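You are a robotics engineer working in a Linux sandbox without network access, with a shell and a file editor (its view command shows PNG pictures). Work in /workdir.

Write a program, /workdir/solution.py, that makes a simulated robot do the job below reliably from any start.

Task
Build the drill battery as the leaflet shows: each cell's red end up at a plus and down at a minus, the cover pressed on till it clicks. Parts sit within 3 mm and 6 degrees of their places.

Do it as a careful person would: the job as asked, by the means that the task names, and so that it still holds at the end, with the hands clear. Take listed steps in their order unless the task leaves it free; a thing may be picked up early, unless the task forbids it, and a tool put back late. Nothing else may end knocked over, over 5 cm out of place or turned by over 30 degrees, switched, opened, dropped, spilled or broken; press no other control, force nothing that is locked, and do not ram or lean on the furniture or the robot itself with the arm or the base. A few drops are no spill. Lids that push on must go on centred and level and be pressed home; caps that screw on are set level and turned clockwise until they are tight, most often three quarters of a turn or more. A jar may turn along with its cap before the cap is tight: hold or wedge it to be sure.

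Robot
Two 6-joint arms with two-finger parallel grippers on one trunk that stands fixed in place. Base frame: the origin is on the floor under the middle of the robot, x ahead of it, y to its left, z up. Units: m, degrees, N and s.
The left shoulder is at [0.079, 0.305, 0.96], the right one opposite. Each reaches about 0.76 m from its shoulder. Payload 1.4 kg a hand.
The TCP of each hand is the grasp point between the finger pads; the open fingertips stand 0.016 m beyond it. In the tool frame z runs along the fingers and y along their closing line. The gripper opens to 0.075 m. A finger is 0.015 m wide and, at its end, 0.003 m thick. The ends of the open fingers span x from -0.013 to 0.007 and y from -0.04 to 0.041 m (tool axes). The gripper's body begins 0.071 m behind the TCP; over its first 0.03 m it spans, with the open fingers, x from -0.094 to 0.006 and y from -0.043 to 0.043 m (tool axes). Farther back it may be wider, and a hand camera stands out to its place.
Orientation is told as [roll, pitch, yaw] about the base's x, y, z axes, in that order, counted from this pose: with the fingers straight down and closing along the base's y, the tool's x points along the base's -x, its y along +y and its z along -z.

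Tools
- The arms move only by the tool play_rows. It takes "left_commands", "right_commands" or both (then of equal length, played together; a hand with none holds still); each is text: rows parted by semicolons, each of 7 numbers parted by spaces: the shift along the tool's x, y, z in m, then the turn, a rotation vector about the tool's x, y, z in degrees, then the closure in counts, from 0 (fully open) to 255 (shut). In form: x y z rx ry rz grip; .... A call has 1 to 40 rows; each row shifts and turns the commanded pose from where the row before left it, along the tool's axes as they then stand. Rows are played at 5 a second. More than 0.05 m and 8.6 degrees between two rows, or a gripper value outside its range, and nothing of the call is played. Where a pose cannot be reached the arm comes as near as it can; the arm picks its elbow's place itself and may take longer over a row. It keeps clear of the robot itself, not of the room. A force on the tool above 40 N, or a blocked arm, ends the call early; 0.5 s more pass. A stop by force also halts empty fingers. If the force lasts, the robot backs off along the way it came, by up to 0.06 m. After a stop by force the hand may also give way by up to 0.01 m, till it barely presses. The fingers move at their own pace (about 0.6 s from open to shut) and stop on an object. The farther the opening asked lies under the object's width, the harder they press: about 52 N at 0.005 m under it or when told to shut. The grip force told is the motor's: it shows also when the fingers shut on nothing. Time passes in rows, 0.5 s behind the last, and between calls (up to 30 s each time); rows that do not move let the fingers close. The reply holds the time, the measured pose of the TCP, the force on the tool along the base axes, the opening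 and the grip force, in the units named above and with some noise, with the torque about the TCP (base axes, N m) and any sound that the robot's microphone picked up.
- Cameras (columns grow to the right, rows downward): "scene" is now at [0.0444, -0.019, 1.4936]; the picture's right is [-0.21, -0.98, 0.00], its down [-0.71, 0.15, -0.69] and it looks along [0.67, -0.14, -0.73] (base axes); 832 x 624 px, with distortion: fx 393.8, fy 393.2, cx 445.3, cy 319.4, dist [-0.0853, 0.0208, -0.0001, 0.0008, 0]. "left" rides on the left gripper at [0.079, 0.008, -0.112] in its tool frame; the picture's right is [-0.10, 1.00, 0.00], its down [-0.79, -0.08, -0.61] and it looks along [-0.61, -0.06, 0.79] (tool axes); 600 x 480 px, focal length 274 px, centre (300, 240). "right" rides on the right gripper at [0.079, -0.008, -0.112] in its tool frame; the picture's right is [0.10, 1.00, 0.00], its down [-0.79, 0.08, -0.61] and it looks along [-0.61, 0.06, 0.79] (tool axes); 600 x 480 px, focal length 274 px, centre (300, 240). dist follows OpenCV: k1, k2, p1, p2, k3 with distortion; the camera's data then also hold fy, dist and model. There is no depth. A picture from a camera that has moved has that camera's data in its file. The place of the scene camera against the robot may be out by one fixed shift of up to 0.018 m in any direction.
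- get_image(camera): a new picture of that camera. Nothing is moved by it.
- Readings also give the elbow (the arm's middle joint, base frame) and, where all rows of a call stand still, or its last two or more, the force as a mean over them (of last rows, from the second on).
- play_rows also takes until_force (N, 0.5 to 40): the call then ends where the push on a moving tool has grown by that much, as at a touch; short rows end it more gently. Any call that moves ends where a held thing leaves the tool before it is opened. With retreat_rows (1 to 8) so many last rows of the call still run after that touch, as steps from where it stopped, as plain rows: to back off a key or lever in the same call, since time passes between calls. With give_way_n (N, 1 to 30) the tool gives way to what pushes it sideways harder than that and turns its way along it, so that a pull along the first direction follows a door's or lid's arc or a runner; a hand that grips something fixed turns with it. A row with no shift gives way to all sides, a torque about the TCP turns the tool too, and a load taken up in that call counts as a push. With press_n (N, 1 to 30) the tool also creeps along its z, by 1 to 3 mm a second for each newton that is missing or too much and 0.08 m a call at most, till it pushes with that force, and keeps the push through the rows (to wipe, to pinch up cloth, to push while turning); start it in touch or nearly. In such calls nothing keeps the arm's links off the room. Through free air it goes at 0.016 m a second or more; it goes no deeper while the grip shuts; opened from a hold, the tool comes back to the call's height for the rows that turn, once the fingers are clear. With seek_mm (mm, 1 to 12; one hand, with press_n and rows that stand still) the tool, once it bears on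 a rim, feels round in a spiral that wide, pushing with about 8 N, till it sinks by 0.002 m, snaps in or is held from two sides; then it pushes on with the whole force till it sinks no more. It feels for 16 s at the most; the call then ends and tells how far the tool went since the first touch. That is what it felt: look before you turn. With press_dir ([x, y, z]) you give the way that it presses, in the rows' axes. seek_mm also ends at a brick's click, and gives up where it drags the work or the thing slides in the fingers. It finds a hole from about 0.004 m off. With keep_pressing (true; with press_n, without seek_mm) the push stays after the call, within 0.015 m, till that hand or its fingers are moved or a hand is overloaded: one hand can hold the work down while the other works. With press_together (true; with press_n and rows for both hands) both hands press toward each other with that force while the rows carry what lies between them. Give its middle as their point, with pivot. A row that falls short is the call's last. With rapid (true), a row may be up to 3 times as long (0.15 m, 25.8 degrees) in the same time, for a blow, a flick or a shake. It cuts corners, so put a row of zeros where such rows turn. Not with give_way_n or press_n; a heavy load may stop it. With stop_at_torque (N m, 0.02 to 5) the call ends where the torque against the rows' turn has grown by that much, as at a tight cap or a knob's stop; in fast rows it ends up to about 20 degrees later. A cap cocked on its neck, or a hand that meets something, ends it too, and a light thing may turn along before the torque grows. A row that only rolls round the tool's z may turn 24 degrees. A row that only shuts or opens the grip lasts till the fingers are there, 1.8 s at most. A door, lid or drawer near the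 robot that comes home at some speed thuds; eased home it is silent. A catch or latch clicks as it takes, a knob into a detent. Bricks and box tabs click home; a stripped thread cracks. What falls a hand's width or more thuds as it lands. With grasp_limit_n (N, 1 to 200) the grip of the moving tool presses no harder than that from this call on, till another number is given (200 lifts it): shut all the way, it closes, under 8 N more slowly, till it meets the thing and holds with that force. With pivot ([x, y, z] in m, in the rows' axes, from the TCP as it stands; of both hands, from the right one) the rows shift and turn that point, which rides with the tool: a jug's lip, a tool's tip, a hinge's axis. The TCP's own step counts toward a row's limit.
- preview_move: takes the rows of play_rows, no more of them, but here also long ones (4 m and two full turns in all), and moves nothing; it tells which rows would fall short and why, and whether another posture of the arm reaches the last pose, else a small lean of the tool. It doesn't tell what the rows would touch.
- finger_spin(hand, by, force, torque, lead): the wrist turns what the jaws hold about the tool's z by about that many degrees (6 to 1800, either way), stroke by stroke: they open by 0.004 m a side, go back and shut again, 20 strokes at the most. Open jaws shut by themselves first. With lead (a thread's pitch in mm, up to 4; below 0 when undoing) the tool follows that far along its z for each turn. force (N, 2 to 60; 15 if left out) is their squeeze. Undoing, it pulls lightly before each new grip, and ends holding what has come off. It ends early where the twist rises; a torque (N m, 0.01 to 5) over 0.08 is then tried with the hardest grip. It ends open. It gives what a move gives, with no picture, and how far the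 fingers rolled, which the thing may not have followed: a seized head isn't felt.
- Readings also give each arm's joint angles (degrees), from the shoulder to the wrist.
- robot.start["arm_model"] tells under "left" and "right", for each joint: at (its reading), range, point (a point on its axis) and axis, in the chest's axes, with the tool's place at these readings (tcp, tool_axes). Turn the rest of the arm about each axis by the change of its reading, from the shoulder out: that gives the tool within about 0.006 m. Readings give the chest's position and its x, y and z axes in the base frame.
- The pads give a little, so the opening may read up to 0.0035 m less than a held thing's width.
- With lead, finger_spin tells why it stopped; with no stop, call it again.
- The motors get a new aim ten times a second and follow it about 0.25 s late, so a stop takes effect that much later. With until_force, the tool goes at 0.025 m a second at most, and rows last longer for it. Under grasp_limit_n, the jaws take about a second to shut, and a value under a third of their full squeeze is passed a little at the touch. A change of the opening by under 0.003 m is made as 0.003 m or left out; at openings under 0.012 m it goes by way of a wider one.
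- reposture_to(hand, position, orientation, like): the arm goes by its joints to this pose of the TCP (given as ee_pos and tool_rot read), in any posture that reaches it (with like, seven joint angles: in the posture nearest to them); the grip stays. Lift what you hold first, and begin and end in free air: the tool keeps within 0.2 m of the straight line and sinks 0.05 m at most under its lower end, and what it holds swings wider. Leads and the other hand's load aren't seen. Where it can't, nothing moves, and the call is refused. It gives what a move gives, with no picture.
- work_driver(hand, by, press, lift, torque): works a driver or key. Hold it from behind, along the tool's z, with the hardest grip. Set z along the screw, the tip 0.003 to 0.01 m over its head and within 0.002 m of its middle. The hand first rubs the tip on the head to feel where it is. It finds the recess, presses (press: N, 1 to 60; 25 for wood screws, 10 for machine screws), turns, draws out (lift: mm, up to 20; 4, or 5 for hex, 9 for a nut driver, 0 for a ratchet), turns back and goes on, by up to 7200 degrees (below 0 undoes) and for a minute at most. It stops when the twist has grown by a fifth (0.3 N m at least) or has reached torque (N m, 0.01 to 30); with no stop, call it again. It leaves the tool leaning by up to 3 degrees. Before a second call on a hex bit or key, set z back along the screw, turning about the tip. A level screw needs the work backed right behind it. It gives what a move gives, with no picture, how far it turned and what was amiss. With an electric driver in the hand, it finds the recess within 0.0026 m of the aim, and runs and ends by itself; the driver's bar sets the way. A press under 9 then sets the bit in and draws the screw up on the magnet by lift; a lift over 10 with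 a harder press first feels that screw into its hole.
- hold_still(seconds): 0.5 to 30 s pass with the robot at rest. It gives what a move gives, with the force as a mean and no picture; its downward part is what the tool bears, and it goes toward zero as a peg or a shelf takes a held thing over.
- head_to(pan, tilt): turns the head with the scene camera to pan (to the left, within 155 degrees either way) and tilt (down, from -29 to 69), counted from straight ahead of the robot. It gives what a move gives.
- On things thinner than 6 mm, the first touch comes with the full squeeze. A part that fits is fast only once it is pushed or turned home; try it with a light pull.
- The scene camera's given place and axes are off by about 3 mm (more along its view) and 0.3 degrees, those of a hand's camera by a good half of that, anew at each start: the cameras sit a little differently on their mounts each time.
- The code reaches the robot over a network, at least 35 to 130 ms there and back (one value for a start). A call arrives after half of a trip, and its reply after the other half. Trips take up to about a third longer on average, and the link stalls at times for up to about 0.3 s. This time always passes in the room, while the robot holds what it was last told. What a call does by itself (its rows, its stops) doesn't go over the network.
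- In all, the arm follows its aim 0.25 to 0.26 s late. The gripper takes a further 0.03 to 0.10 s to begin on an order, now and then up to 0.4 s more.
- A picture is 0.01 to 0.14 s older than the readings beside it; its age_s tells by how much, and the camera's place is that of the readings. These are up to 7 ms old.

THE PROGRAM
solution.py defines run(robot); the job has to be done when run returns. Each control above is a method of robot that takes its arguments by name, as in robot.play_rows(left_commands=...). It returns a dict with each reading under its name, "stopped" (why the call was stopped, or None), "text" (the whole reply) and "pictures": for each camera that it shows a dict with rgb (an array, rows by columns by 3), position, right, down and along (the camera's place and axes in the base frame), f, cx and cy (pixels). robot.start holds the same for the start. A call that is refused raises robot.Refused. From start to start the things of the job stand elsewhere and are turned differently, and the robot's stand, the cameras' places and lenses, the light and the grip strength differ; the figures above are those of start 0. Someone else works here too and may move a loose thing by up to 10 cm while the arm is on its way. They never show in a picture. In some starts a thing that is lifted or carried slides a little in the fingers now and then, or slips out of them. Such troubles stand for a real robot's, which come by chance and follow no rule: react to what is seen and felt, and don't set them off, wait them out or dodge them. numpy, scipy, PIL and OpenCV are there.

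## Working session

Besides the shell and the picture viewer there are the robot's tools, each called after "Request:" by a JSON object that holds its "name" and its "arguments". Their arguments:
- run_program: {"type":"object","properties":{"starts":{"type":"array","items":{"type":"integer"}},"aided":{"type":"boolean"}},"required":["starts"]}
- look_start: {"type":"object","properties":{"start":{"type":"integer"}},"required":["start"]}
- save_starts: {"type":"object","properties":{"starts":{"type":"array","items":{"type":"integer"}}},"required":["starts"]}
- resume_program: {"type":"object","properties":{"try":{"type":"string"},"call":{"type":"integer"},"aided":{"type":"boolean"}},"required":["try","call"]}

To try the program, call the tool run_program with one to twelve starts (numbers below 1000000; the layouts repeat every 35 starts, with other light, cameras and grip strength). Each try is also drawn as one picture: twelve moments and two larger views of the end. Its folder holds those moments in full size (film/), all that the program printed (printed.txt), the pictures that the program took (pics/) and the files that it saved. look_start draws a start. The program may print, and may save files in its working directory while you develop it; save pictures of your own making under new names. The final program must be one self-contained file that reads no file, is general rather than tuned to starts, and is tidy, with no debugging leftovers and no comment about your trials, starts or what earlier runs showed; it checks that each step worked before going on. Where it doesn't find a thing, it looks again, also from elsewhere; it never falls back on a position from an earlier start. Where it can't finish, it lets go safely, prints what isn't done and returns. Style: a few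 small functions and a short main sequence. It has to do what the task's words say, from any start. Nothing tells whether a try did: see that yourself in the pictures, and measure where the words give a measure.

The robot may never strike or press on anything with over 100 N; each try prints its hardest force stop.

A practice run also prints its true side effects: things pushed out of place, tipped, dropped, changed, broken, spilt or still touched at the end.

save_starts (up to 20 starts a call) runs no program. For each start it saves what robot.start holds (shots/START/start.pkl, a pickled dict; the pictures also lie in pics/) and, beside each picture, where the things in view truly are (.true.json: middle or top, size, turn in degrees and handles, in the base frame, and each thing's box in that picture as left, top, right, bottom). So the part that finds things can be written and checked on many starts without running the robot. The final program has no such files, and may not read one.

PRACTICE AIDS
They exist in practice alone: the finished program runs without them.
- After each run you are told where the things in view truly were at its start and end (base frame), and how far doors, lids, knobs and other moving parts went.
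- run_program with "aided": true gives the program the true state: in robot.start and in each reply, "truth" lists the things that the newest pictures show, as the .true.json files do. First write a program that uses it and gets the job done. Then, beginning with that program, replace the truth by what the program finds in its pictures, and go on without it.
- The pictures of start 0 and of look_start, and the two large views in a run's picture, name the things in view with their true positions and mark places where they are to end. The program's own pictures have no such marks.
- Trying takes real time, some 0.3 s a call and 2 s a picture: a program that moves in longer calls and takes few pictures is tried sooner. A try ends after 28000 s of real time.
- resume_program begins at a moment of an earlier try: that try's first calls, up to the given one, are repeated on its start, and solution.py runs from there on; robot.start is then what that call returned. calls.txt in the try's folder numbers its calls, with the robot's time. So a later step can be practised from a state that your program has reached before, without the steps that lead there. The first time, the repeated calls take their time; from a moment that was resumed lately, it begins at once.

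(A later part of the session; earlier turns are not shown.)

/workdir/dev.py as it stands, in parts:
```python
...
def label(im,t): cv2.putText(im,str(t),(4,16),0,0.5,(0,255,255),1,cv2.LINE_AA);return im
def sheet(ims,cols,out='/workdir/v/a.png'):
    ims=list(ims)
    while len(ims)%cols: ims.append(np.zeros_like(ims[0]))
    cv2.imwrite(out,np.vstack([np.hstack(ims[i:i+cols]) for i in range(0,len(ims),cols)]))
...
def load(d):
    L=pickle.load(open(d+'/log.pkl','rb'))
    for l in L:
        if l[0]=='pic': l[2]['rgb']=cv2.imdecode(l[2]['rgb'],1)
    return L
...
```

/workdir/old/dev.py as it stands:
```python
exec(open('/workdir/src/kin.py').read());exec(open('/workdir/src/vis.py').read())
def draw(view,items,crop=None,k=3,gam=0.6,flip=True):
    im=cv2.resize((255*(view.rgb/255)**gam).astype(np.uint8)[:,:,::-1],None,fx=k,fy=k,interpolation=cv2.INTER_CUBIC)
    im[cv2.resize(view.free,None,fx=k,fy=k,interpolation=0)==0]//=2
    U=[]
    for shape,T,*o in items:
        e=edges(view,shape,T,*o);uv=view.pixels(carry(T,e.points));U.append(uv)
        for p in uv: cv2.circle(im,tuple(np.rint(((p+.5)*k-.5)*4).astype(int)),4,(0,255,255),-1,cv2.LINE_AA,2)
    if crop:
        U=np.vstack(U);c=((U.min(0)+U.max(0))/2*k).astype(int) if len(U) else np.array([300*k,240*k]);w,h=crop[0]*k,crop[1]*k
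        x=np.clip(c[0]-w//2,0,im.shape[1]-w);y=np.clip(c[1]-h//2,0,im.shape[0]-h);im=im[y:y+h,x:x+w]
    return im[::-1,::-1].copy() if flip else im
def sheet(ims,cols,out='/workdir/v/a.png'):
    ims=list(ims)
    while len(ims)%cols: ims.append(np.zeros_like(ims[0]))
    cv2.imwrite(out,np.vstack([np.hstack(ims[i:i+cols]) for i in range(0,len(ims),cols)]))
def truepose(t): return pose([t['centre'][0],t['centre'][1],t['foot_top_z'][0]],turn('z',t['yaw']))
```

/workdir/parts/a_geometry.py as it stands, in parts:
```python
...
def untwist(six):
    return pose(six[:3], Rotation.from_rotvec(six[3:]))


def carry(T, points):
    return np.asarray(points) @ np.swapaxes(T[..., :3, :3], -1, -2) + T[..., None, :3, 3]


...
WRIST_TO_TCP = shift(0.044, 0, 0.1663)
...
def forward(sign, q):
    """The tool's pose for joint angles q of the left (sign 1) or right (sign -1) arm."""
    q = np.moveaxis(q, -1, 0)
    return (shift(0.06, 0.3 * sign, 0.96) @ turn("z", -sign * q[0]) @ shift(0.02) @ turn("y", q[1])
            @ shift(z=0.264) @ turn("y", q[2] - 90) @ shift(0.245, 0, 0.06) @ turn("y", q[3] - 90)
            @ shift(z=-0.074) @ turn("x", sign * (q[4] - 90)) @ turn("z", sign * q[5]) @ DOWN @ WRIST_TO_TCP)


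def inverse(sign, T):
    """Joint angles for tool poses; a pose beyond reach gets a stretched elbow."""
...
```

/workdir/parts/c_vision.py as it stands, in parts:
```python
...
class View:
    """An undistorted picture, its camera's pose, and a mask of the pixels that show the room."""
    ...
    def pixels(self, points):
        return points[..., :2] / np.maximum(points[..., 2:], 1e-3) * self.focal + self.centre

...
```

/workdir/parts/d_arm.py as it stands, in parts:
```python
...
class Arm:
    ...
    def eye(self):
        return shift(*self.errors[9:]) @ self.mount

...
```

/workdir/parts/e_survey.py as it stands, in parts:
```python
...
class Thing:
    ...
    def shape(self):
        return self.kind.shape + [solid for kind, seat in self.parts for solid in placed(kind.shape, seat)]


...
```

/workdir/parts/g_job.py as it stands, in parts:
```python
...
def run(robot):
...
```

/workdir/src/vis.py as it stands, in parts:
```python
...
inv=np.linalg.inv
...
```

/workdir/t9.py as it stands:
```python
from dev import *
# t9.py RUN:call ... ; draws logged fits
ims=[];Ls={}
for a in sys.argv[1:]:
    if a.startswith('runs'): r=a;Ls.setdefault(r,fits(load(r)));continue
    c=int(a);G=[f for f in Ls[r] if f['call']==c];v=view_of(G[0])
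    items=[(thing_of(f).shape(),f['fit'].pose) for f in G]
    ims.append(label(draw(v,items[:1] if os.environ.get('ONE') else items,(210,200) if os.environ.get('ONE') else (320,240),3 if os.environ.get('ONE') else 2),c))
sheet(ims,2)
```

```bash
cd /workdir && cat > t26.py <<'EOF'
import pickle,sys
L=pickle.load(open(sys.argv[1]+'/log.pkl','rb'));a,b=map(int,sys.argv[2:4]);names=sys.argv[4].split(',')
prev={}
for l in L:
    if l[0]=='pic' and a<=l[-1]<=b and l[3]:
        s=[(t['name'][-5:],[round(1000*x) for x in t['centre']],t['yaw'],t['tilt']) for t in l[3] if any(n in t['name'] for n in names) and not(t['name'].endswith('cell') and t['tilt'] in(0,180) and t['centre'][2]<0.7685 and 'all' not in names)]
        print(l[-1],l[1],s)
EOF
python t26.py runs/016_start18 475 505 board,case; python t26.py runs/016_start3 98 112 cell;  python t26.py runs/016_start10 345 360 cell; python t26.py runs/016_start10 514 525 cell; python t26.py runs/016_start17 30 75 cell; ls runs/016_start18/ runs/016_start18/film
```

```text
475 left [(' case', [364, 43, 771], 105.0, 0), ('board', [361, 41, 859], 105.0, 0)]
477 left [(' case', [364, 43, 771], 105.0, 0), ('board', [365, 43, 838], 105.0, 1)]
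479 left [(' case', [364, 43, 771], 105.0, 0), ('board', [365, 42, 828], 106.0, 0)]
481 left [(' case', [364, 43, 771], 105.0, 0), ('board', [365, 43, 827], 106.0, 0)]
485 left [(' case', [364, 43, 771], 105.0, 0), ('board', [364, 43, 815], 105.0, 0)]
488 right [(' case', [364, 43, 771], 105.0, 0), ('board', [364, 43, 815], 105.0, 0)]
490 right [(' case', [364, 43, 771], 105.0, 0), ('board', [364, 43, 815], 105.0, 0)]
494 right [(' case', [364, 43, 771], 105.0, 0), ('board', [364, 43, 815], 105.0, 0)]
496 right [(' case', [364, 43, 771], 105.0, 0), ('board', [364, 43, 815], 105.0, 0)]
500 scene [(' case', [364, 43, 771], 105.0, 0), ('board', [364, 43, 815], 105.0, 0)]
502 right [(' case', [364, 43, 771], 105.0, 0), ('board', [364, 43, 815], 105.0, 0)]
504 right [(' case', [364, 43, 771], 105.0, 0), ('board', [364, 43, 815], 105.0, 0)]
98 right [('block', [515, -341, 748], -99.0, 0)]
100 right [('block', [515, -341, 748], -99.0, 0)]
107 scene [(' cell', [558, -355, 767], 70.0, 90), ('block', [514, -341, 748], -99.0, 0)]
109 right [(' cell', [558, -355, 767], 70.0, 90), ('block', [514, -341, 748], -99.0, 0)]
345 right [('block', [551, -204, 748], -87.0, 0)]
347 right [('block', [551, -204, 748], -87.0, 0)]
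354 scene [(' cell', [511, -142, 767], 43.0, 105)]
356 scene [(' cell', [511, -142, 767], 43.0, 105)]
358 right [(' cell', [511, -142, 767], 43.0, 105), ('block', [550, -204, 748], -87.0, 0)]
360 right [(' cell', [511, -142, 767], 43.0, 105), ('block', [550, -204, 748], -87.0, 0)]
515 left [(' cell', [631, 436, 807], 1.0, 2), (' cell', [510, -143, 767], 46.0, 106), ('block', [539, 323, 748], -90.0, 0)]
520 scene [(' cell', [610, 310, 751], 176.0, 90), (' cell', [510, -143, 767], 46.0, 106)]
522 scene [(' cell', [610, 310, 751], 176.0, 90), (' cell', [510, -143, 767], 46.0, 106)]
524 scene [(' cell', [610, 310, 751], 176.0, 90), (' cell', [510, -143, 767], 46.0, 106)]
30 left [('block', [545, 285, 748], -90.0, 0)]
32 left [('block', [545, 285, 748], -90.0, 0)]
39 scene [(' cell', [516, 279, 769], 78.0, 157)]
41 left [(' cell', [516, 279, 769], 78.0, 157), ('block', [545, 285, 748], -90.0, 0)]
43 left [(' cell', [516, 279, 769], 78.0, 157), ('block', [545, 285, 748], -90.0, 0)]
47 left [(' cell', [516, 279, 769], 78.0, 158), (' cell', [510, 232, 818], 88.0, 177), ('block', [545, 285, 748], -90.0, 0)]
49 left [(' cell', [516, 279, 769], 78.0, 158), (' cell', [508, 141, 835], 148.0, 178), ('block', [545, 285, 748], -90.0, 0)]
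51 left [(' cell', [516, 279, 769], 78.0, 158), (' cell', [509, 140, 816], 148.0, 179), ('block', [545, 285, 748], -90.0, 0)]
53 left [(' cell', [516, 279, 769], 78.0, 158), (' cell', [509, 141, 795], 148.0, 180), ('block', [545, 285, 748], -90.0, 0)]
55 left [(' cell', [516, 279, 769], 78.0, 158), (' cell', [510, 140, 795], 152.0, 180), ('block', [545, 285, 748], -90.0, 0)]
59 left [(' cell', [516, 279, 769], 78.0, 158), ('block', [545, 285, 748], -90.0, 0)]
61 left [(' cell', [516, 279, 769], 78.0, 158), ('block', [545, 285, 748], -90.0, 0)]
63 left [(' cell', [516, 279, 769], 78.0, 158), ('block', [545, 285, 748], -90.0, 0)]
67 left [(' cell', [397, 379, 821], 107.0, 0), (' cell', [516, 279, 769], 78.0, 158), ('block', [545, 285, 748], -90.0, 0)]
69 left [(' cell', [524, 123, 839], 62.0, 1), (' cell', [516, 279, 769], 78.0, 158), ('block', [545, 285, 748], -90.0, 0)]
71 left [(' cell', [528, 121, 817], 62.0, 1), (' cell', [516, 279, 769], 78.0, 158), ('block', [545, 285, 748], -90.0, 0)]
73 left [(' cell', [526, 122, 797], 62.0, 0), (' cell', [516, 279, 769], 78.0, 158), ('block', [545, 285, 748], -90.0, 0)]
runs/016_start18/:
calls.txt
film
film.png
log.pkl
notes.txt
pics
printed.txt
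solution.py

runs/016_start18/film:
00_0s.png
01_52s.png
02_94s.png
03_121s.png
04_182s.png
05_257s.png
06_338s.png
07_462s.png
08_608s.png
09_716s.png
10_803s.png
11_901s.png
```

```bash
cd /workdir && sed -n 604,760p runs/016_start18/notes.txt | grep -v "travel\|chart\|survey" | cut -c1-140 | head -70; python t26.py runs/016_start18 504 640 board,case,cover | awk '{k=$0; sub(/^[0-9]+ [a-z]+ /,"",k); if(k!=p) print; p=k}' | cut -c1-190 | head -50
```

```text
[502 739] held cover 0.74 0.77 [ 0.  -0.  -0.   0.  -0.  -0.1]
[502 739] sight case 0.83 0.37 [-0.8 -3.4 -0.4  0.1  0.9  0.9]
[503 742] gate 1 [-2.6 -0.5 45.4 -0.2  0.   0.1] [1.6, 0.7, 3.2]
[504 742] held cover 0.72 0.78 [ 0.  0.  0.  0. -0. -0.]
[504 742] sight case 0.77 0.38 [ 0.6  0.5 -0.8 -0.3 -1.5  0.4]
[504 742] aim [-1.5 -1.2 46.2  0.1  1.5 -0.3]
[507 744] held cover 0.72 0.78 [-0. -0. -0.  0. -0.  0.]
[507 744] sight case 0.78 0.37 [-0.4 -0.6  0.7 -0.1  0.1 -0.2]
[507 744] aim [-1.  -0.4 45.8  0.4  1.1  0. ]
[508 746] gate 2 [-1.3  0.6 39.3 -0.   0.2 -0.2] [6.5, 6.8, 5.0]
[508 746] BLOCKED [-1.3  0.6 39.3 -0.   0.2 -0.2] [0. 0. 0. 0. 0. 0.]
[509 747] gate 1 [-0.5  0.1 44.9  0.   0.2 -0.1] [-6.1, -5.1, -2.6]
[510 747] held cover 0.73 0.78 [-0.  0. -0.  0.  0. -0.]
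[510 747] sight case 0.75 0.37 [-0.2  1.  -0.8  0.1  0.2  0. ]
[510 747] aim [-0.8 -0.1 45.9  0.1  0.  -0.1]
[511 749] gate 2 [-1.1  0.  39.7 -0.   0.2 -0.2] [2.8, 4.2, 8.3]
[511 749] BLOCKED [-1.1  0.  39.7 -0.   0.2 -0.2] [0. 0. 0. 0. 0. 0.]
[512 750] gate 1 [-2.3  1.3 42.1  0.4  0.3 -0.2] [-0.7, -0.1, -3.2]
[513 750] held cover 0.70 0.74 [ 0. -0. -0. -0. -0.  0.]
[513 750] sight case 0.70 0.36 [-0.  -0.7  0.5  0.2  0.1 -0. ]
[513 750] aim [-2.3  2.5 42.   0.2  0.2 -0.1]
[515 751] held cover 0.73 0.79 [-0.  0. -0.  0. -0. -0.]
[515 751] sight case 0.71 0.39 [ 0.1  0.3 -0.5 -0.1 -0.2 -0. ]
[515 751] aim [-0.9  0.1 42.2 -0.1  0.1 -0.2]
[516 753] gate 2 [ 0.7 -2.9 40.  -0.5 -0.1 -0.1] [1.8, 3.5, 7.3]
[516 753] BLOCKED [ 0.7 -2.9 40.  -0.5 -0.1 -0.1] [0. 0. 0. 0. 0. 0.]
[517 754] gate 1 [-1.6  1.9 40.8  0.3  0.3 -0.1] [-2.9, -3.0, -4.5]
[518 754] held cover 0.70 0.80 [ 0. -0.  0. -0.  0. -0.]
[518 754] sight case 0.71 0.37 [0.8 0.2 0.2 0.1 0.2 0.1]
[518 754] aim [-2.5  2.4 40.7  0.3  0.2 -0.1]
[522 758] held cover 0.72 0.80 [ 0.  0. -0.  0. -0. -0.]
[522 758] sight case 0.70 0.39 [-0.3  0.4 -0.3 -0.2 -0.2 -0. ]
[522 758] aim [-1.1  0.2 41.7  0.2  0.1  0. ]
[523 759] gate 2 [-1.5  0.  39.9  0.2  0.2  0.1] [4.0, 2.5, 9.7]
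[523 759] BLOCKED [-1.5  0.  39.9  0.2  0.2  0.1] [0. 0. 0. 0. 0. 0.]
[524 760] gate 1 [-1.5 -0.5 40.5  0.1  0.2 -0.2] [0.9, -1.0, -2.5]
[525 760] held cover 0.72 0.77 [-0.  0.  0.  0.  0. -0.]
[525 760] sight case 0.70 0.38 [-0.5 -0.9  0.7  0.1  0.2 -0. ]
[525 760] aim [-1.3  0.7 40.5  0.   0.  -0.2]
[528 763] held cover 0.72 0.77 [-0.  0.  0.  0. -0. -0.]
[528 763] sight case 0.72 0.37 [-0.2 -0.7  0.2  0.1 -0.2 -0.1]
[528 763] aim [-1.1  0.8 40.8 -0.   0.1 -0.1]
[529 764] gate 2 [-1.7 -0.3 39.1 -0.1  0.  -0.2] [0.2, 0.6, 7.9]
[529 764] BLOCKED [-1.7 -0.3 39.1 -0.1  0.  -0.2] [0. 0. 0. 0. 0. 0.]
[530 765] gate 1 [ 0.6 -1.8 45.  -0.3 -0.1 -0. ] [-4.8, -5.4, -1.7]
[531 765] held cover 0.72 0.78 [ 0. -0.  0. -0.  0. -0.]
[531 765] sight case 0.76 0.39 [ 0.3  0.4  0.1 -0.3  0.  -0. ]
[531 765] aim [ 0.3 -2.2 45.2 -0.  -0.1  0. ]
[535 769] held cover 0.72 0.79 [ 0. -0. -0.  0. -0. -0.]
[535 769] sight case 0.75 0.38 [-1.4 -0.2 -0.4  0.2 -0.  -0.1]
[535 769] aim [-0.2  0.3 45.4  0.3 -0.1  0. ]
[536 771] gate 2 [ 1.3  0.5 39.4 -0.  -0.1  0.2] [6.0, 6.2, 11.1]
[536 771] BLOCKED [ 1.3  0.5 39.4 -0.  -0.1  0.2] [0. 0. 0. 0. 0. 0.]
[537 772] gate 1 [-0.7  1.3 40.   0.3  0.1  0.1] [-4.0, -3.7, -4.3]
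[538 772] held cover 0.71 0.83 [-0. -0. -0. -0. -0.  0.]
[538 772] sight case 0.71 0.38 [1.1 0.8 0.  0.1 0.  0.3]
[538 772] aim [-1.9  1.  40.4  0.2  0.  -0.3]
[542 775] held cover 0.71 0.78 [-0. -0.  0. -0.  0. -0.]
[542 775] sight case 0.72 0.38 [ 0.7 -0.1 -0.2  0.  -0.1  0. ]
[542 775] aim [-2.4  1.2 41.   0.2  0.1 -0.3]
[545 778] held cover 0.73 0.80 [ 0. -0. -0.  0. -0.  0.]
[545 778] sight case 0.70 0.39 [-0.5  0.3 -0.5 -0.1 -0.1 -0.1]
[545 778] aim [-0.7 -0.1 41.4  0.1 -0.2 -0.1]
[546 779] gate 2 [-0.3 -1.  40.1 -0.1 -0.2 -0.1] [2.2, 1.5, 9.4]
[546 779] BLOCKED [-0.3 -1.  40.1 -0.1 -0.2 -0.1] [0. 0. 0. 0. 0. 0.]
[547 780] gate 1 [-1.7 -0.3 40.9  0.   0.  -0.1] [-1.8, -3.4, -3.4]
[548 780] held cover 0.72 0.79 [-0.  0.  0.  0. -0. -0.]
[548 780] sight case 0.71 0.38 [-0.1 -0.2  0.7 -0.1  0.3 -0.1]
[548 780] aim [-2.   0.2 40.4  0.2 -0.2 -0. ]
[554 786] held cover 0.72 0.79 [-0. -0. -0.  0. -0. -0.]
504 right [(' case', [364, 43, 771], 105.0, 0), ('board', [364, 43, 815], 105.0, 0), ('cover', [366, 42, 842], 105.0, 1)]
507 right [(' case', [364, 43, 771], 105.0, 0), ('board', [364, 43, 815], 105.0, 0), ('cover', [365, 42, 841], 106.0, 1)]
510 right [(' case', [364, 43, 771], 105.0, 0), ('board', [364, 43, 815], 105.0, 0), ('cover', [364, 42, 842], 105.0, 0)]
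513 right [(' case', [364, 43, 771], 105.0, 0), ('board', [364, 43, 815], 105.0, 0), ('cover', [362, 40, 838], 105.0, 0)]
515 right [(' case', [364, 43, 771], 105.0, 0), ('board', [364, 43, 815], 105.0, 0), ('cover', [364, 42, 838], 105.0, 0)]
518 right [(' case', [364, 43, 771], 105.0, 0), ('board', [364, 43, 815], 105.0, 0), ('cover', [363, 40, 836], 105.0, 0)]
522 right [(' case', [364, 43, 771], 105.0, 0), ('board', [364, 43, 815], 105.0, 0), ('cover', [364, 42, 838], 106.0, 0)]
525 right [(' case', [364, 43, 771], 105.0, 0), ('board', [364, 44, 815], 105.0, 0), ('cover', [364, 42, 836], 105.0, 0)]
528 right [(' case', [364, 43, 771], 105.0, 0), ('board', [364, 44, 815], 105.0, 0), ('cover', [364, 42, 836], 106.0, 0)]
531 right [(' case', [364, 43, 771], 105.0, 0), ('board', [364, 44, 815], 105.0, 0), ('cover', [366, 44, 841], 106.0, 0)]
535 right [(' case', [364, 43, 771], 105.0, 0), ('board', [364, 44, 815], 105.0, 0), ('cover', [364, 43, 841], 106.0, 0)]
538 right [(' case', [364, 43, 771], 106.0, 0), ('board', [364, 44, 815], 105.0, 0), ('cover', [364, 41, 836], 105.0, 0)]
542 right [(' case', [364, 43, 771], 106.0, 0), ('board', [364, 44, 815], 105.0, 0), ('cover', [364, 40, 836], 105.0, 0)]
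545 right [(' case', [364, 43, 771], 106.0, 0), ('board', [364, 44, 815], 105.0, 0), ('cover', [365, 42, 837], 106.0, 1)]
548 right [(' case', [364, 43, 771], 106.0, 0), ('board', [364, 44, 815], 105.0, 0), ('cover', [364, 41, 836], 106.0, 0)]
554 right [(' case', [364, 43, 771], 106.0, 0), ('board', [364, 44, 815], 105.0, 0), ('cover', [364, 41, 836], 105.0, 0)]
557 right [(' case', [364, 43, 771], 106.0, 0), ('board', [364, 44, 815], 105.0, 0), ('cover', [363, 42, 837], 106.0, 0)]
560 right [(' case', [364, 43, 771], 106.0, 0), ('board', [364, 44, 815], 105.0, 0), ('cover', [362, 40, 837], 106.0, 1)]
562 right [(' case', [364, 43, 771], 106.0, 0), ('board', [364, 44, 815], 105.0, 0), ('cover', [364, 42, 837], 106.0, 0)]
566 scene [(' case', [364, 43, 771], 106.0, 0), ('board', [364, 43, 815], 106.0, 0), ('cover', [239, -466, 973], 40.0, 2)]
568 right [(' case', [364, 43, 771], 106.0, 0), ('board', [364, 43, 815], 106.0, 0), ('cover', [270, -94, 828], 111.0, 0)]
576 left [(' case', [364, 43, 771], 106.0, 0), ('board', [364, 43, 815], 106.0, 0), ('cover', [272, -95, 770], 111.0, 0)]
583 left [(' case', [364, 43, 771], 106.0, 0), ('board', [364, 43, 815], 106.0, 0), ('cover', [271, -95, 819], 111.0, 1)]
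585 left [(' case', [364, 43, 771], 106.0, 0), ('board', [423, 60, 778], 106.0, 33), ('cover', [364, 45, 877], 105.0, 2)]
587 left [(' case', [364, 43, 771], 106.0, 0), ('board', [423, 60, 778], 106.0, 33), ('cover', [363, 44, 837], 105.0, 0)]
589 left [(' case', [364, 43, 771], 106.0, 0), ('board', [423, 60, 778], 106.0, 33), ('cover', [364, 42, 829], 105.0, 0)]
591 left [(' case', [364, 43, 771], 106.0, 0), ('board', [423, 60, 778], 106.0, 33), ('cover', [363, 44, 809], 106.0, 0)]
594 left [(' case', [364, 43, 771], 106.0, 0), ('board', [423, 60, 778], 106.0, 33), ('cover', [363, 43, 809], 106.0, 0)]
597 left [(' case', [364, 43, 771], 106.0, 0), ('board', [423, 60, 778], 106.0, 33), ('cover', [362, 45, 804], 105.0, 0)]
601 left [(' case', [364, 43, 771], 106.0, 0), ('board', [423, 60, 778], 106.0, 33), ('cover', [364, 42, 806], 106.0, 0)]
604 left [(' case', [364, 43, 771], 106.0, 0), ('board', [423, 60, 778], 106.0, 33), ('cover', [362, 44, 804], 105.0, 0)]
607 left [(' case', [364, 43, 771], 106.0, 0), ('board', [423, 60, 778], 106.0, 33), ('cover', [364, 43, 808], 105.0, 1)]
610 left [(' case', [364, 43, 771], 106.0, 0), ('board', [423, 60, 778], 106.0, 33), ('cover', [361, 45, 806], 105.0, 0)]
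613 left [(' case', [364, 43, 771], 106.0, 0), ('board', [423, 60, 778], 106.0, 33), ('cover', [362, 43, 806], 105.0, 0)]
618 left [(' case', [364, 43, 771], 106.0, 0), ('board', [423, 60, 777], 106.0, 32), ('cover', [365, 41, 808], 105.0, 0)]
620 left [(' case', [364, 43, 771], 106.0, 0), ('board', [423, 60, 777], 106.0, 32), ('cover', [364, 41, 809], 105.0, 0)]
622 left [(' case', [364, 43, 771], 106.0, 0), ('board', [423, 60, 777], 106.0, 32), ('cover', [363, 43, 809], 105.0, 0)]
625 left [(' case', [364, 43, 771], 106.0, 0), ('board', [423, 60, 777], 106.0, 32), ('cover', [363, 43, 807], 105.0, 0)]
631 left [(' case', [364, 43, 771], 106.0, 0), ('board', [418, 58, 768], 105.0, 0), ('cover', [364, 43, 796], 106.0, 0)]
```

```bash
cd /workdir && python t9.py runs/016_start18 485 496 502 504
```

```text
(no output)
```

View /workdir/v/a.png

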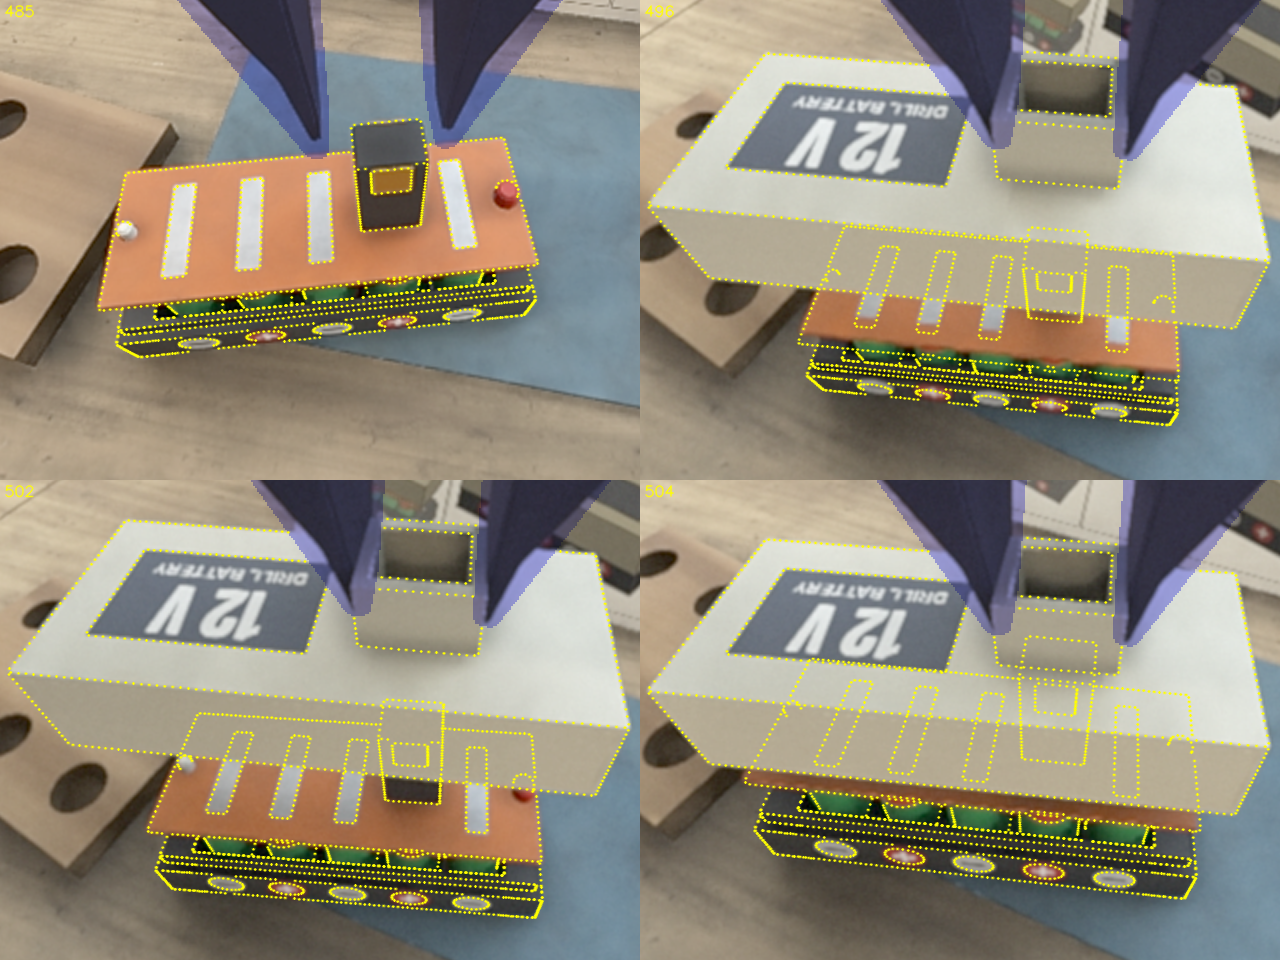

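```bash
cd /workdir && grep -n "^\[58[0-5]" runs/016_start18/notes.txt | cut -c1-170
```

```text
701:[580 840] grasp [-1.  -1.6 -1.8  0.5  0.4 -0.3]
702:[581 842] width 0.0312
703:[583 844] held cover 0.79 0.73 [-2.  -0.6  0.2  0.1  0.1  0.1]
704:[583 844] travel left arch 0 gap 0.033 [40. 37. 69. 72. 98. 52.]
705:[585 846] held cover 0.75 0.79 [ 0.   0.   0.   0.   0.1 -0. ]
706:[585 846] wide 0.570743978023529 0.5750844478607178 [-2.3 -1.9  0.   0.   0.  -0.9]
707:[585 846] sight case 0.56 0.52 [-1.9 -0.7 -0.2 -0.2  0.3  0.5]
```

```bash
cd /workdir && cat > t27.py <<'EOF'
from dev import *
ims=[]
for a in sys.argv[1:]:
    if a.startswith('runs'): L=load(a);continue
    c,*xy=a.split(',');l=[l for l in L if l[0]=='pic' and l[-1]==int(c)][0];v=View(l[2])
    im=(255*(v.rgb/255)**0.7).astype(np.uint8)[:,:,::-1]
    if l[1]=='scene':
        u,w=v.pixels(carry(inv(v.pose),[(int(xy[0])/1e3,int(xy[1])/1e3,0.76)]))[0].astype(int)
        im=cv2.resize(im[w-40:w+40,u-53:u+53],(426,320),interpolation=cv2.INTER_CUBIC)
    else: im=cv2.resize(im[80:400,87:513][::-1,::-1],(426,320))
    ims.append(label(im.copy(),a))
sheet(ims,3)
EOF
grep -n "sight\|SETBACK" runs/016_start10/notes.txt | tail -12 | cut -c1-120; python t27.py runs/016_start3 107,558,-355 109 runs/016_start10 354,511,-142 358 520,610,310 runs/016_start17 39,516,279 41 43; python t26.py runs/016_start17 75 480 cell | awk '{k=$0; sub(/^[0-9]+ [a-z]+ /,"",k); if(k!=p) print; p=k}' | grep -n "78[0-9]\]" | head -8 | cut -c1-200
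```

```text
703:[587 831] sight d down 0.55 0.12 [ 8.9 -1.2  3.3 -0.   0.  -0. ]
704:[587 831] SETBACK the cell with its red end down is not where it was
724:[599 879] sight d down 0.49 0.12 [ 1.8 -0.5 -1.   0.   0.  -0. ]
725:[599 879] SETBACK the cell with its red end down is not where it was
745:[611 928] sight d down 0.55 0.19 [-9.8 -4.5 17.4 -0.  -0.   0. ]
746:[611 928] SETBACK the cell with its red end down is not where it was
766:[623 973] sight d down 0.68 0.18 [ 6.4 -8.1 -5.3  0.   0.   0. ]
767:[623 973] SETBACK the cell with its red end down is not where it was
787:[635 1018] sight d down 0.52 0.04 [-3.9  3.4  5.4 -0.  -0.   0. ]
788:[635 1018] SETBACK the cell with its red end down is not where it was
808:[647 1064] sight d down 0.62 0.10 [-5.3 -6.3 -0.2 -0.  -0.  -0. ]
809:[647 1064] SETBACK the cell with its red end down is not where it was
11:111 left [(' cell', [548, 100, 787], 108.0, 158), ('block', [544, 285, 748], -90.0, 0)]
12:115 scene [(' cell', [548, 100, 787], 108.0, 158)]
13:123 left [(' cell', [548, 100, 787], 108.0, 158), ('block', [549, -209, 748], -90.0, 0)]
14:129 left [(' cell', [548, 100, 787], 108.0, 158), (' cell', [513, -148, 806], 90.0, 178), ('block', [547, -207, 748], -89.0, 0)]
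15:131 left [(' cell', [549, 100, 786], 105.0, 154), (' cell', [543, 106, 831], 89.0, 179), ('block', [544, 285, 748], -90.0, 0)]
16:133 left [(' cell', [551, 98, 784], 64.0, 102), (' cell', [545, 105, 817], 90.0, 179), ('block', [544, 285, 748], -90.0, 0)]
17:136 left [(' cell', [551, 98, 784], 64.0, 102), (' cell', [548, 105, 817], 90.0, 179), ('block', [544, 285, 748], -90.0, 0)]
18:141 left [(' cell', [525, 122, 769], 59.0, 0), (' cell', [550, 99, 783], 68.0, 104), (' cell', [546, 105, 817], 90.0, 179), ('block', [544, 285, 748], -90.0, 0)]
```

View /workdir/v/a.png

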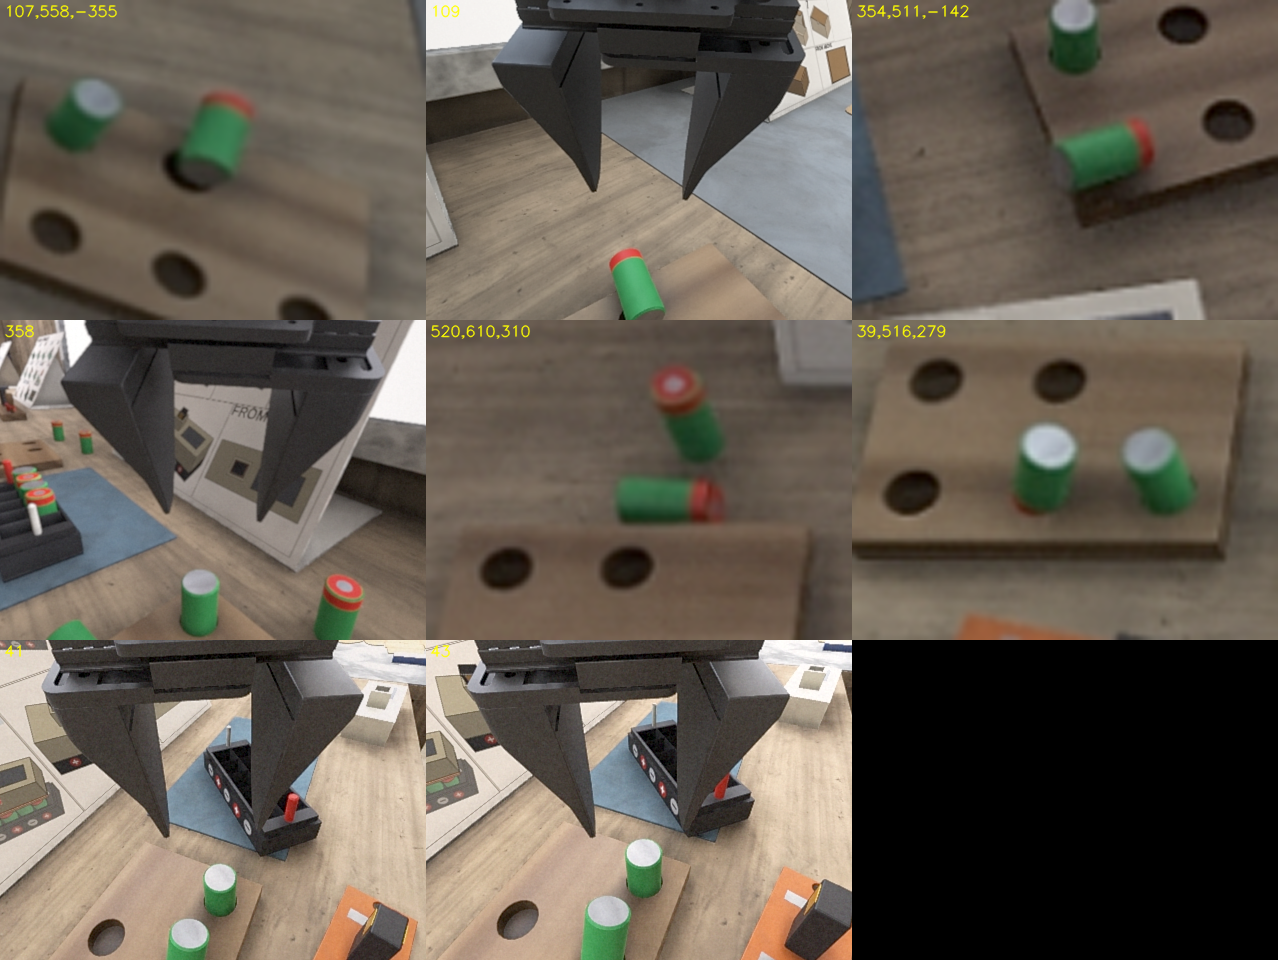

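```bash
cd /workdir && for k in 1 4 11 10; do echo == $k; grep -B3 "SETBACK" runs/016_start$k/notes.txt | grep -B3 "not seen\|does not sit\|missed" | cut -c1-130; done; echo; for k in 0 1 4 6 7 9 11 13 3 10 17 18; do awk -v k=$k '/== take/{n=0} /\] held/{n++; s=$0; gsub(/[][]/," ",s); m=split(s,a," "); x=a[m-5];y=a[m-4];z=a[m-3]; if (n>1 && (x*x+y*y+z*z>2.5)) print k, n, $0}' runs/016_start$k/notes.txt; done | cut -c1-110 | head -50
```

```text
== 1
[186 260] BLOCKED [ 5.7 -1.3 25.8 -0.1 -0.9 -0.1] [ 1.9  0.1 -1.8  0.   0.   0. ]
[187 261] gate 2 [-2.3 -0.  27.2  0.1  0.5  0.1] [7.4, 5.8, -3.9]
[188 261] held d down 0.61 0.12 [ 0.  -0.4  5.3 -0.   0.   0. ]
[188 261] SETBACK the cell with its red end down is not seen in the hand
== 4
[220 307] BLOCKED [-1.6  0.2 25.8 -0.3  0.4  0.4] [-0.8  0.1  0.6  0.   0.   0. ]
[221 308] gate 2 [-3.   0.5 18.7  0.   0.4  0. ] [6.1, -4.7, -3.7]
[222 308] held end up 0.33 0.58 [ 0.1  0.1 -0.1  0.1  0.1 -0. ]
[222 308] SETBACK the cell with its red end up is not seen in the hand
== 11
== 10

0 10 [255 325] held d down 0.53 0.19 [-0.   0.   2.2 -0.  -0.   0. ]
0 11 [257 327] held d down 0.57 0.37 [ 0.  -0.  -2.1 -0.  -0.1  0. ]
0 13 [261 330] held d down 0.53 0.19 [-0.   0.   2.1 -0.  -0.   0. ]
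0 14 [263 332] held d down 0.61 0.42 [ 0.  -0.  -2.1 -0.  -0.   0. ]
0 17 [269 337] held d down 0.54 0.18 [-0.   0.   3.4 -0.  -0.   0. ]
0 18 [271 338] held d down 0.58 0.40 [ 0.  -0.  -3.4  0.  -0.  -0. ]
0 22 [287 353] held d down 0.55 0.18 [-0.  0.  4.  0.  0. -0.]
1 16 [188 261] held d down 0.61 0.12 [ 0.  -0.4  5.3 -0.   0.   0. ]
6 2 [18 51] held case 0.83 0.56 [-1.6 -0.7  2.3  0.2 -0.2  0. ]
11 27 [528 628] held  board 0.78 0.55 [-0.1  6.7 -2.8  7.9  0.   0.4]
13 2 [18 48] held case 0.87 0.64 [-2.5  0.8 -2.   0.1  1.2  0.7]
18 2 [19 52] held case 0.78 0.59 [ 0.6  0.5  2.5  0.4 -0.3  0.1]
```

```bash
cd /workdir && cat > t28.py <<'EOF'
from dev import *
np.set_printoptions(precision=2,suppress=True,linewidth=220)
def samples(r,side):
    L=pickle.load(open(r+'/log.pkl','rb'));s=1 if side=='left' else -1
    E=[l for l in L if l[0] in('play','follow','settle','gate') and (l[1]==side or (l[0]=='gate' and l[2]['side']==side))]
    D=np.eye(4);out=[]
    for i,l in enumerate(E):
        if l[0]=='play':
            q,aim=l[2],l[3]
            if i+1<len(E) and E[i+1][0]!='follow' and np.abs(aim-q).max()<0.3 and 0: pass
        if l[0]=='follow':
            nxt=[m for m in E[i+1:i+12] if m[0] in('follow','settle')]
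            learned=bool(nxt) and np.abs(nxt[0][2]-l[2]).max()>0
            excess=(l[4]-q)*l[6]
            true=D@forward(s,aim)
            contact=(i+1<len(E) and E[i+1][0]=='gate' and (E[i+1][1]>=3 or norm((forward(s,q)-forward(s,l[4]))[:3,3])>0.006))
            out.append(dict(call=l[-1],q=q,true=true,way=l[5],slid=l[6]&(not contact),excess=excess,s=s))
            if learned: D=true@inv(forward(s,aim-0.45*excess))
    return out
def gravity(s,q):
    T=forward(s,q);W=T@inv(WRIST_TO_TCP);a2,a3,a4=np.radians([q[1],q[1]+q[2]-90,q[1]+q[2]+q[3]-180])
    e=0.264*np.sin(a2);f=0.245*np.cos(a3)+0.06*np.sin(a3);h=-0.074*np.sin(a4)-0.08*np.sin(a4)*np.sin(np.radians(q[4]))
    return np.array([0,e+0.7*f+0.4*h,0.7*f+0.4*h,h,0,0])
if __name__=='__main__':
    ALL={}
    for r in sys.argv[1:]:
        for side in('left','right'):
            S=samples(r,side)
            if len(S)<40: continue
            ALL[r,side]=S
            way=np.array([x['way'] for x in S]);slid=np.array([x['slid'] for x in S]);q=np.array([x['q'] for x in S]);T=np.array([x['true'] for x in S]);s=S[0]['s']
            g=np.array([gravity(s,x) for x in q]);g0=g-g.mean(0)
            def res(p,useD,useg):
                lead=inverse(s,untwist(p[:6]*useD)@T)-q
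                return ((lead-p[6:12]-way*p[12:18]-useg*(g0*p[18:24]+way*g0*p[24:30]))*slid)
            o=[]
            for useD,useg in((0,0),(1,0),(0,1),(1,1)):
                p=least_squares(lambda p:np.r_[res(p,useD,useg).ravel(),1e-2*p],np.zeros(30),loss='soft_l1',f_scale=0.3).x
                R=res(p,useD,useg);o.append(np.array([1.48*np.median(np.abs(R[slid[:,j],j])) for j in(1,2,3)]))
                if (useD,useg)==(0,1): p1=p
            cur=np.array([1.48*np.median(np.abs(np.array([x['excess'][j] for x in S if x['slid'][j]]))) for j in(1,2,3)])
            print(r[9:].ljust(8),side[0],'cur',cur,*o,'bias',p1[7:10],'drag',p1[13:16],'bg',p1[19:22].round(1),'dg',p1[25:28].round(1),'D',(p[:6]*[1e3,1e3,1e3,57,57,57]).round(0))
EOF
python t28.py runs/016_start{0,1,4,6,7,11,13} runs/014_start{5,8}
```

```text
start0   l cur [0.29 0.74 0.54] [0.3  0.42 0.45] [0.28 0.43 0.37] [0.16 0.41 0.4 ] [0.19 0.4  0.39] bias [-0.24 -0.34  0.07] drag [1.96 1.15 1.55] bg [-0.4 -7.4  1.3] dg [3.  5.8 4.7] D [ 2.  6. -2.  0. -0.  0.]
start0   r cur [0.44 0.47 0.35] [0.36 0.32 0.25] [0.31 0.37 0.21] [0.27 0.29 0.22] [0.22 0.32 0.23] bias [-0.6   0.12 -0.15] drag [1.85 1.04 1.46] bg [-1.4 -3.9  1.6] dg [4.8 1.1 2. ] D [-2. -3. -1. -0.  0. -0.]
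start1   l cur [0.32 0.61 0.33] [0.26 0.39 0.34] [0.29 0.37 0.33] [0.22 0.38 0.34] [0.2  0.37 0.34] bias [-0.16 -0.67  0.12] drag [1.89 1.18 1.49] bg [-1.2 -2.3  0.3] dg [3.8 2.7 1. ] D [-6. -1.  1. -0.  0.  0.]
start1   r cur [0.35 0.64 0.36] [0.33 0.46 0.28] [0.33 0.48 0.3 ] [0.31 0.41 0.3 ] [0.31 0.42 0.33] bias [-0.52 -0.05 -0.16] drag [1.86 1.16 1.31] bg [-0.9 14.9 -4.6] dg [ 2.9 -1.2  2. ] D [-1. -2. -1. -0.  0. -0.]
start4   l cur [0.32 0.41 0.56] [0.45 0.32 0.32] [0.24 0.27 0.3 ] [0.26 0.35 0.32] [0.22 0.25 0.3 ] bias [-0.42 -0.33  0.01] drag [1.81 1.11 1.45] bg [-0.9 -5.6 -1.3] dg [ 4.   4.4 -0.6] D [-1.  4. -3.  0. -0.  0.]
start4   r cur [0.38 0.47 0.41] [0.26 0.3  0.34] [0.3  0.35 0.37] [0.21 0.36 0.31] [0.19 0.29 0.28] bias [-0.45 -0.34  0.12] drag [1.87 1.04 1.36] bg [-1.6 -2.6  8.3] dg [3.9 1.6 1.2] D [ 1.  0. -1.  0. -0. -0.]
start6   l cur [0.41 0.49 0.57] [0.41 0.41 0.29] [0.35 0.38 0.32] [0.23 0.41 0.32] [0.2  0.4  0.31] bias [-0.33 -0.01 -0.22] drag [1.87 0.85 0.98] bg [ 0.2  0.2 -5.1] dg [ 3.4 -6.1 -5.9] D [-0.  1.  0.  0. -0.  0.]
start6   r cur [0.43 0.48 0.45] [0.24 0.37 0.39] [0.26 0.3  0.33] [0.17 0.33 0.41] [0.21 0.3  0.37] bias [-0.3  -0.27 -0.11] drag [1.78 1.01 1.43] bg [-0.6 -5.5  3. ] dg [ 4.   5.1 -0.3] D [-4. -3. -2. -0.  0. -0.]
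start7   l cur [0.38 0.28 0.4 ] [0.35 0.3  0.3 ] [0.31 0.3  0.33] [0.2  0.24 0.27] [0.18 0.27 0.28] bias [-0.28 -0.3  -0.16] drag [1.81 1.04 1.31] bg [-0.7 -6.3 -2.4] dg [3.4 2.8 1.4] D [-1. -1.  2. -0.  0.  0.]
start7   r cur [0.27 0.35 0.27] [0.17 0.25 0.24] [0.19 0.23 0.23] [0.13 0.23 0.22] [0.14 0.22 0.23] bias [-0.36 -0.15 -0.13] drag [1.78 1.15 1.24] bg [-1.1 -4.   2.7] dg [2.9 6.1 2.7] D [ 2.  0.  0.  0. -0.  0.]
start11  l cur [0.37 0.75 0.54] [0.52 0.57 0.47] [0.43 0.56 0.44] [0.34 0.53 0.49] [0.32 0.54 0.42] bias [-0.49 -0.21 -0.1 ] drag [1.85 1.04 1.01] bg [-0.9 -4.  -0.4] dg [2.6 3.2 1.9] D [-0.  0.  2.  0.  0.  0.]
start11  r cur [0.37 0.71 0.65] [0.35 0.41 0.37] [0.3  0.39 0.32] [0.22 0.35 0.32] [0.23 0.35 0.3 ] bias [-0.44  0.02 -0.36] drag [1.86 1.28 1.28] bg [-1.4  4.6 -2.6] dg [2.7 3.1 1.8] D [ 1. -6. -2. -0. -0. -0.]
start13  l cur [0.29 0.41 0.41] [0.29 0.31 0.31] [0.26 0.35 0.31] [0.17 0.35 0.25] [0.18 0.32 0.25] bias [-0.14 -0.49  0.12] drag [1.72 1.13 1.46] bg [-0.1 -6.1 -1.3] dg [3.1 9.5 3.6] D [-1.  1. -0.  0.  0. -0.]
start13  r cur [0.4  0.69 0.44] [0.32 0.37 0.23] [0.3  0.38 0.25] [0.16 0.28 0.21] [0.15 0.24 0.24] bias [-0.4  -0.37 -0.19] drag [1.96 1.16 1.23] bg [-1.7 -3.6 -2.6] dg [ 4.  -5.9 -0.4] D [-3.  2.  2. -0.  0. -0.]
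start5   l cur [0.28 0.33 0.32] [0.27 0.37 0.36] [0.26 0.38 0.34] [0.2  0.38 0.31] [0.18 0.38 0.31] bias [-0.3  -0.16 -0.25] drag [1.95 1.03 1.29] bg [-1.6 -4.4 -5.3] dg [2.9 6.6 3.9] D [-1. -1.  1. -0.  0. -0.]
start5   r cur [0.19 0.41 0.34] [0.19 0.26 0.29] [0.21 0.25 0.28] [0.17 0.26 0.28] [0.16 0.27 0.26] bias [-0.35 -0.18 -0.11] drag [1.55 1.09 1.23] bg [-0.6 -3.9 -1.4] dg [2.7 3.1 1.5] D [-1. -0.  1. -0.  0. -0.]
start8   r cur [0.34 0.43 0.26] [0.27 0.28 0.25] [0.31 0.26 0.22] [0.19 0.31 0.21] [0.19 0.28 0.21] bias [-0.38 -0.07 -0.13] drag [1.74 1.07 1.53] bg [-0.4  3.1 -3.8] dg [4.1 2.4 0.7] D [-0.  1. -0.  0.  0. -0.]
```

```bash
cd /workdir && cat > t29.py <<'EOF'
from t28 import *
rows=[]
for n,r in enumerate(sys.argv[1:]):
    for side in('left','right'):
        S=samples(r,side);pq=None
        for x in S:
            if pq is not None: rows.append(dict(x,run=2*n+(side=='left'),lead=inverse(x['s'],x['true'])-x['q'],step=x['q']-pq,g=gravity(x['s'],x['q'])))
            pq=x['q']
pickle.dump(rows,open('v/leads.pkl','wb'))
EOF
python t29.py runs/016_start{0,1,4,6,7,11,13} runs/014_start{5,8,2,18}; cat > t30.py <<'EOF'
from dev import *
np.set_printoptions(precision=2,suppress=True,linewidth=220)
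rows=pickle.load(open('v/leads.pkl','rb'))
A={k:np.array([x[k] for x in rows]) for k in('q','way','slid','lead','step','g','run','call')}
def rob(X,y):
    w=np.ones(len(y))
    for _ in range(15):
        p=np.linalg.lstsq(X*w[:,None],y*w,rcond=None)[0];r=y-X@p;s=1.48*np.median(np.abs(r));w=1/np.sqrt(1+(r/(2*s))**2)
    return p,r,s
img=np.full((900,1500,3),255,np.uint8)
for j in range(6):
    m=A['slid'][:,j];w=A['way'][m,j];y=A['lead'][m,j];q=A['q'][m];g=A['g'][m];st=np.abs(A['step'][m,j]);run=A['run'][m]
    one=np.ones(len(y));R=(run[:,None]==np.unique(run)).astype(float)
    gj=g[:,j] if j in(1,2,3) else 0*one
    sets={'const':np.c_[one,w],'load':np.c_[one,w,gj,w*gj],'+small':np.c_[one,w,gj,w*gj,w*np.exp(-st/1.5),w*(st>8)],'+runbias':np.c_[w,gj,w*gj,w*np.exp(-st/1.5),w*(st>8),R],'+rundrag':np.c_[gj,w*gj,w*np.exp(-st/1.5),w*(st>8),R,R*w[:,None]]}
    for k,X in sets.items():
        p,r,s=rob(X,y);print('J',j+1,len(y),k.ljust(9),'%.2f'%s,p[:6] if k!='+rundrag' else (p[4:4+R.shape[1]].std().round(2),p[4+R.shape[1]:].std().round(2)))
    same=(run[1:]==run[:-1]);print('   autocorr',np.corrcoef(r[1:][same].clip(-1,1),r[:-1][same].clip(-1,1))[0,1].round(2))
    if j in(1,2,3):
        for qq,rr,ww in zip(q[:,j],r,w): cv2.circle(img,(int((qq-q[:,j].min())/np.ptp(q[:,j])*1499),int((j-1)*300+150-rr*100)),2,(0,0,255) if ww>0 else (255,0,0),-1)
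        label(img[(j-1)*300:],'J%d %.0f..%.0f'%(j+1,q[:,j].min(),q[:,j].max()))
cv2.imwrite('v/a.png',img)
EOF
python t30.py
```

```text
J 1 409 const     0.14 [-0.    0.56]
J 1 409 load      0.14 [-0.    0.56  0.    0.  ]
J 1 409 +small    0.14 [-0.01  0.61  0.    0.   -0.11 -0.05]
J 1 409 +runbias  0.13 [ 0.63 -0.    0.   -0.14 -0.07 -0.05]
J 1 409 +rundrag  0.12 (np.float64(0.06), np.float64(0.06))
   autocorr 0.05
J 2 1128 const     0.34 [-0.29  1.75]
J 2 1128 load      0.27 [-0.01  0.64 -0.95  3.32]
J 2 1128 +small    0.26 [ 0.01  0.59 -0.97  3.55 -0.18  0.01]
J 2 1128 +runbias  0.23 [ 0.6  -0.85  3.48 -0.15  0.01 -0.26]
J 2 1128 +rundrag  0.23 (np.float64(0.12), np.float64(0.06))
   autocorr 0.22
J 3 1232 const     0.40 [-0.25  1.1 ]
J 3 1232 load      0.40 [ 0.16  0.59 -2.12  2.69]
J 3 1232 +small    0.40 [ 0.02  0.66 -1.44  2.01  0.26  0.11]
J 3 1232 +runbias  0.36 [ 0.62 -2.57  2.18  0.26  0.1   0.59]
J 3 1232 +rundrag  0.35 (np.float64(0.2), np.float64(0.1))
   autocorr 0.25
J 4 1339 const     0.38 [-0.09  1.35]
J 4 1339 load      0.37 [-0.05  1.28 -0.83  1.2 ]
J 4 1339 +small    0.37 [-0.04  1.3  -0.83  1.43 -0.17 -0.04]
J 4 1339 +runbias  0.34 [ 1.32 -1.29  1.36 -0.22 -0.05 -0.1 ]
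J 4 1339 +rundrag  0.31 (np.float64(0.14), np.float64(0.16))
   autocorr 0.2
J 5 732 const     0.24 [-0.01  1.11]
J 5 732 load      0.24 [-0.01  1.11  0.    0.  ]
J 5 732 +small    0.24 [-0.01  1.09  0.    0.    0.02  0.08]
J 5 732 +runbias  0.21 [ 1.07  0.   -0.    0.05  0.09 -0.12]
J 5 732 +rundrag  0.18 (np.float64(0.09), np.float64(0.11))
   autocorr 0.33
J 6 1065 const     0.20 [0.04 0.91]
J 6 1065 load      0.20 [0.04 0.91 0.   0.  ]
J 6 1065 +small    0.19 [ 0.04  0.96  0.    0.   -0.12 -0.05]
J 6 1065 +runbias  0.18 [ 0.98 -0.   -0.   -0.16 -0.07  0.06]
J 6 1065 +rundrag  0.15 (np.float64(0.08), np.float64(0.1))
   autocorr 0.07
```

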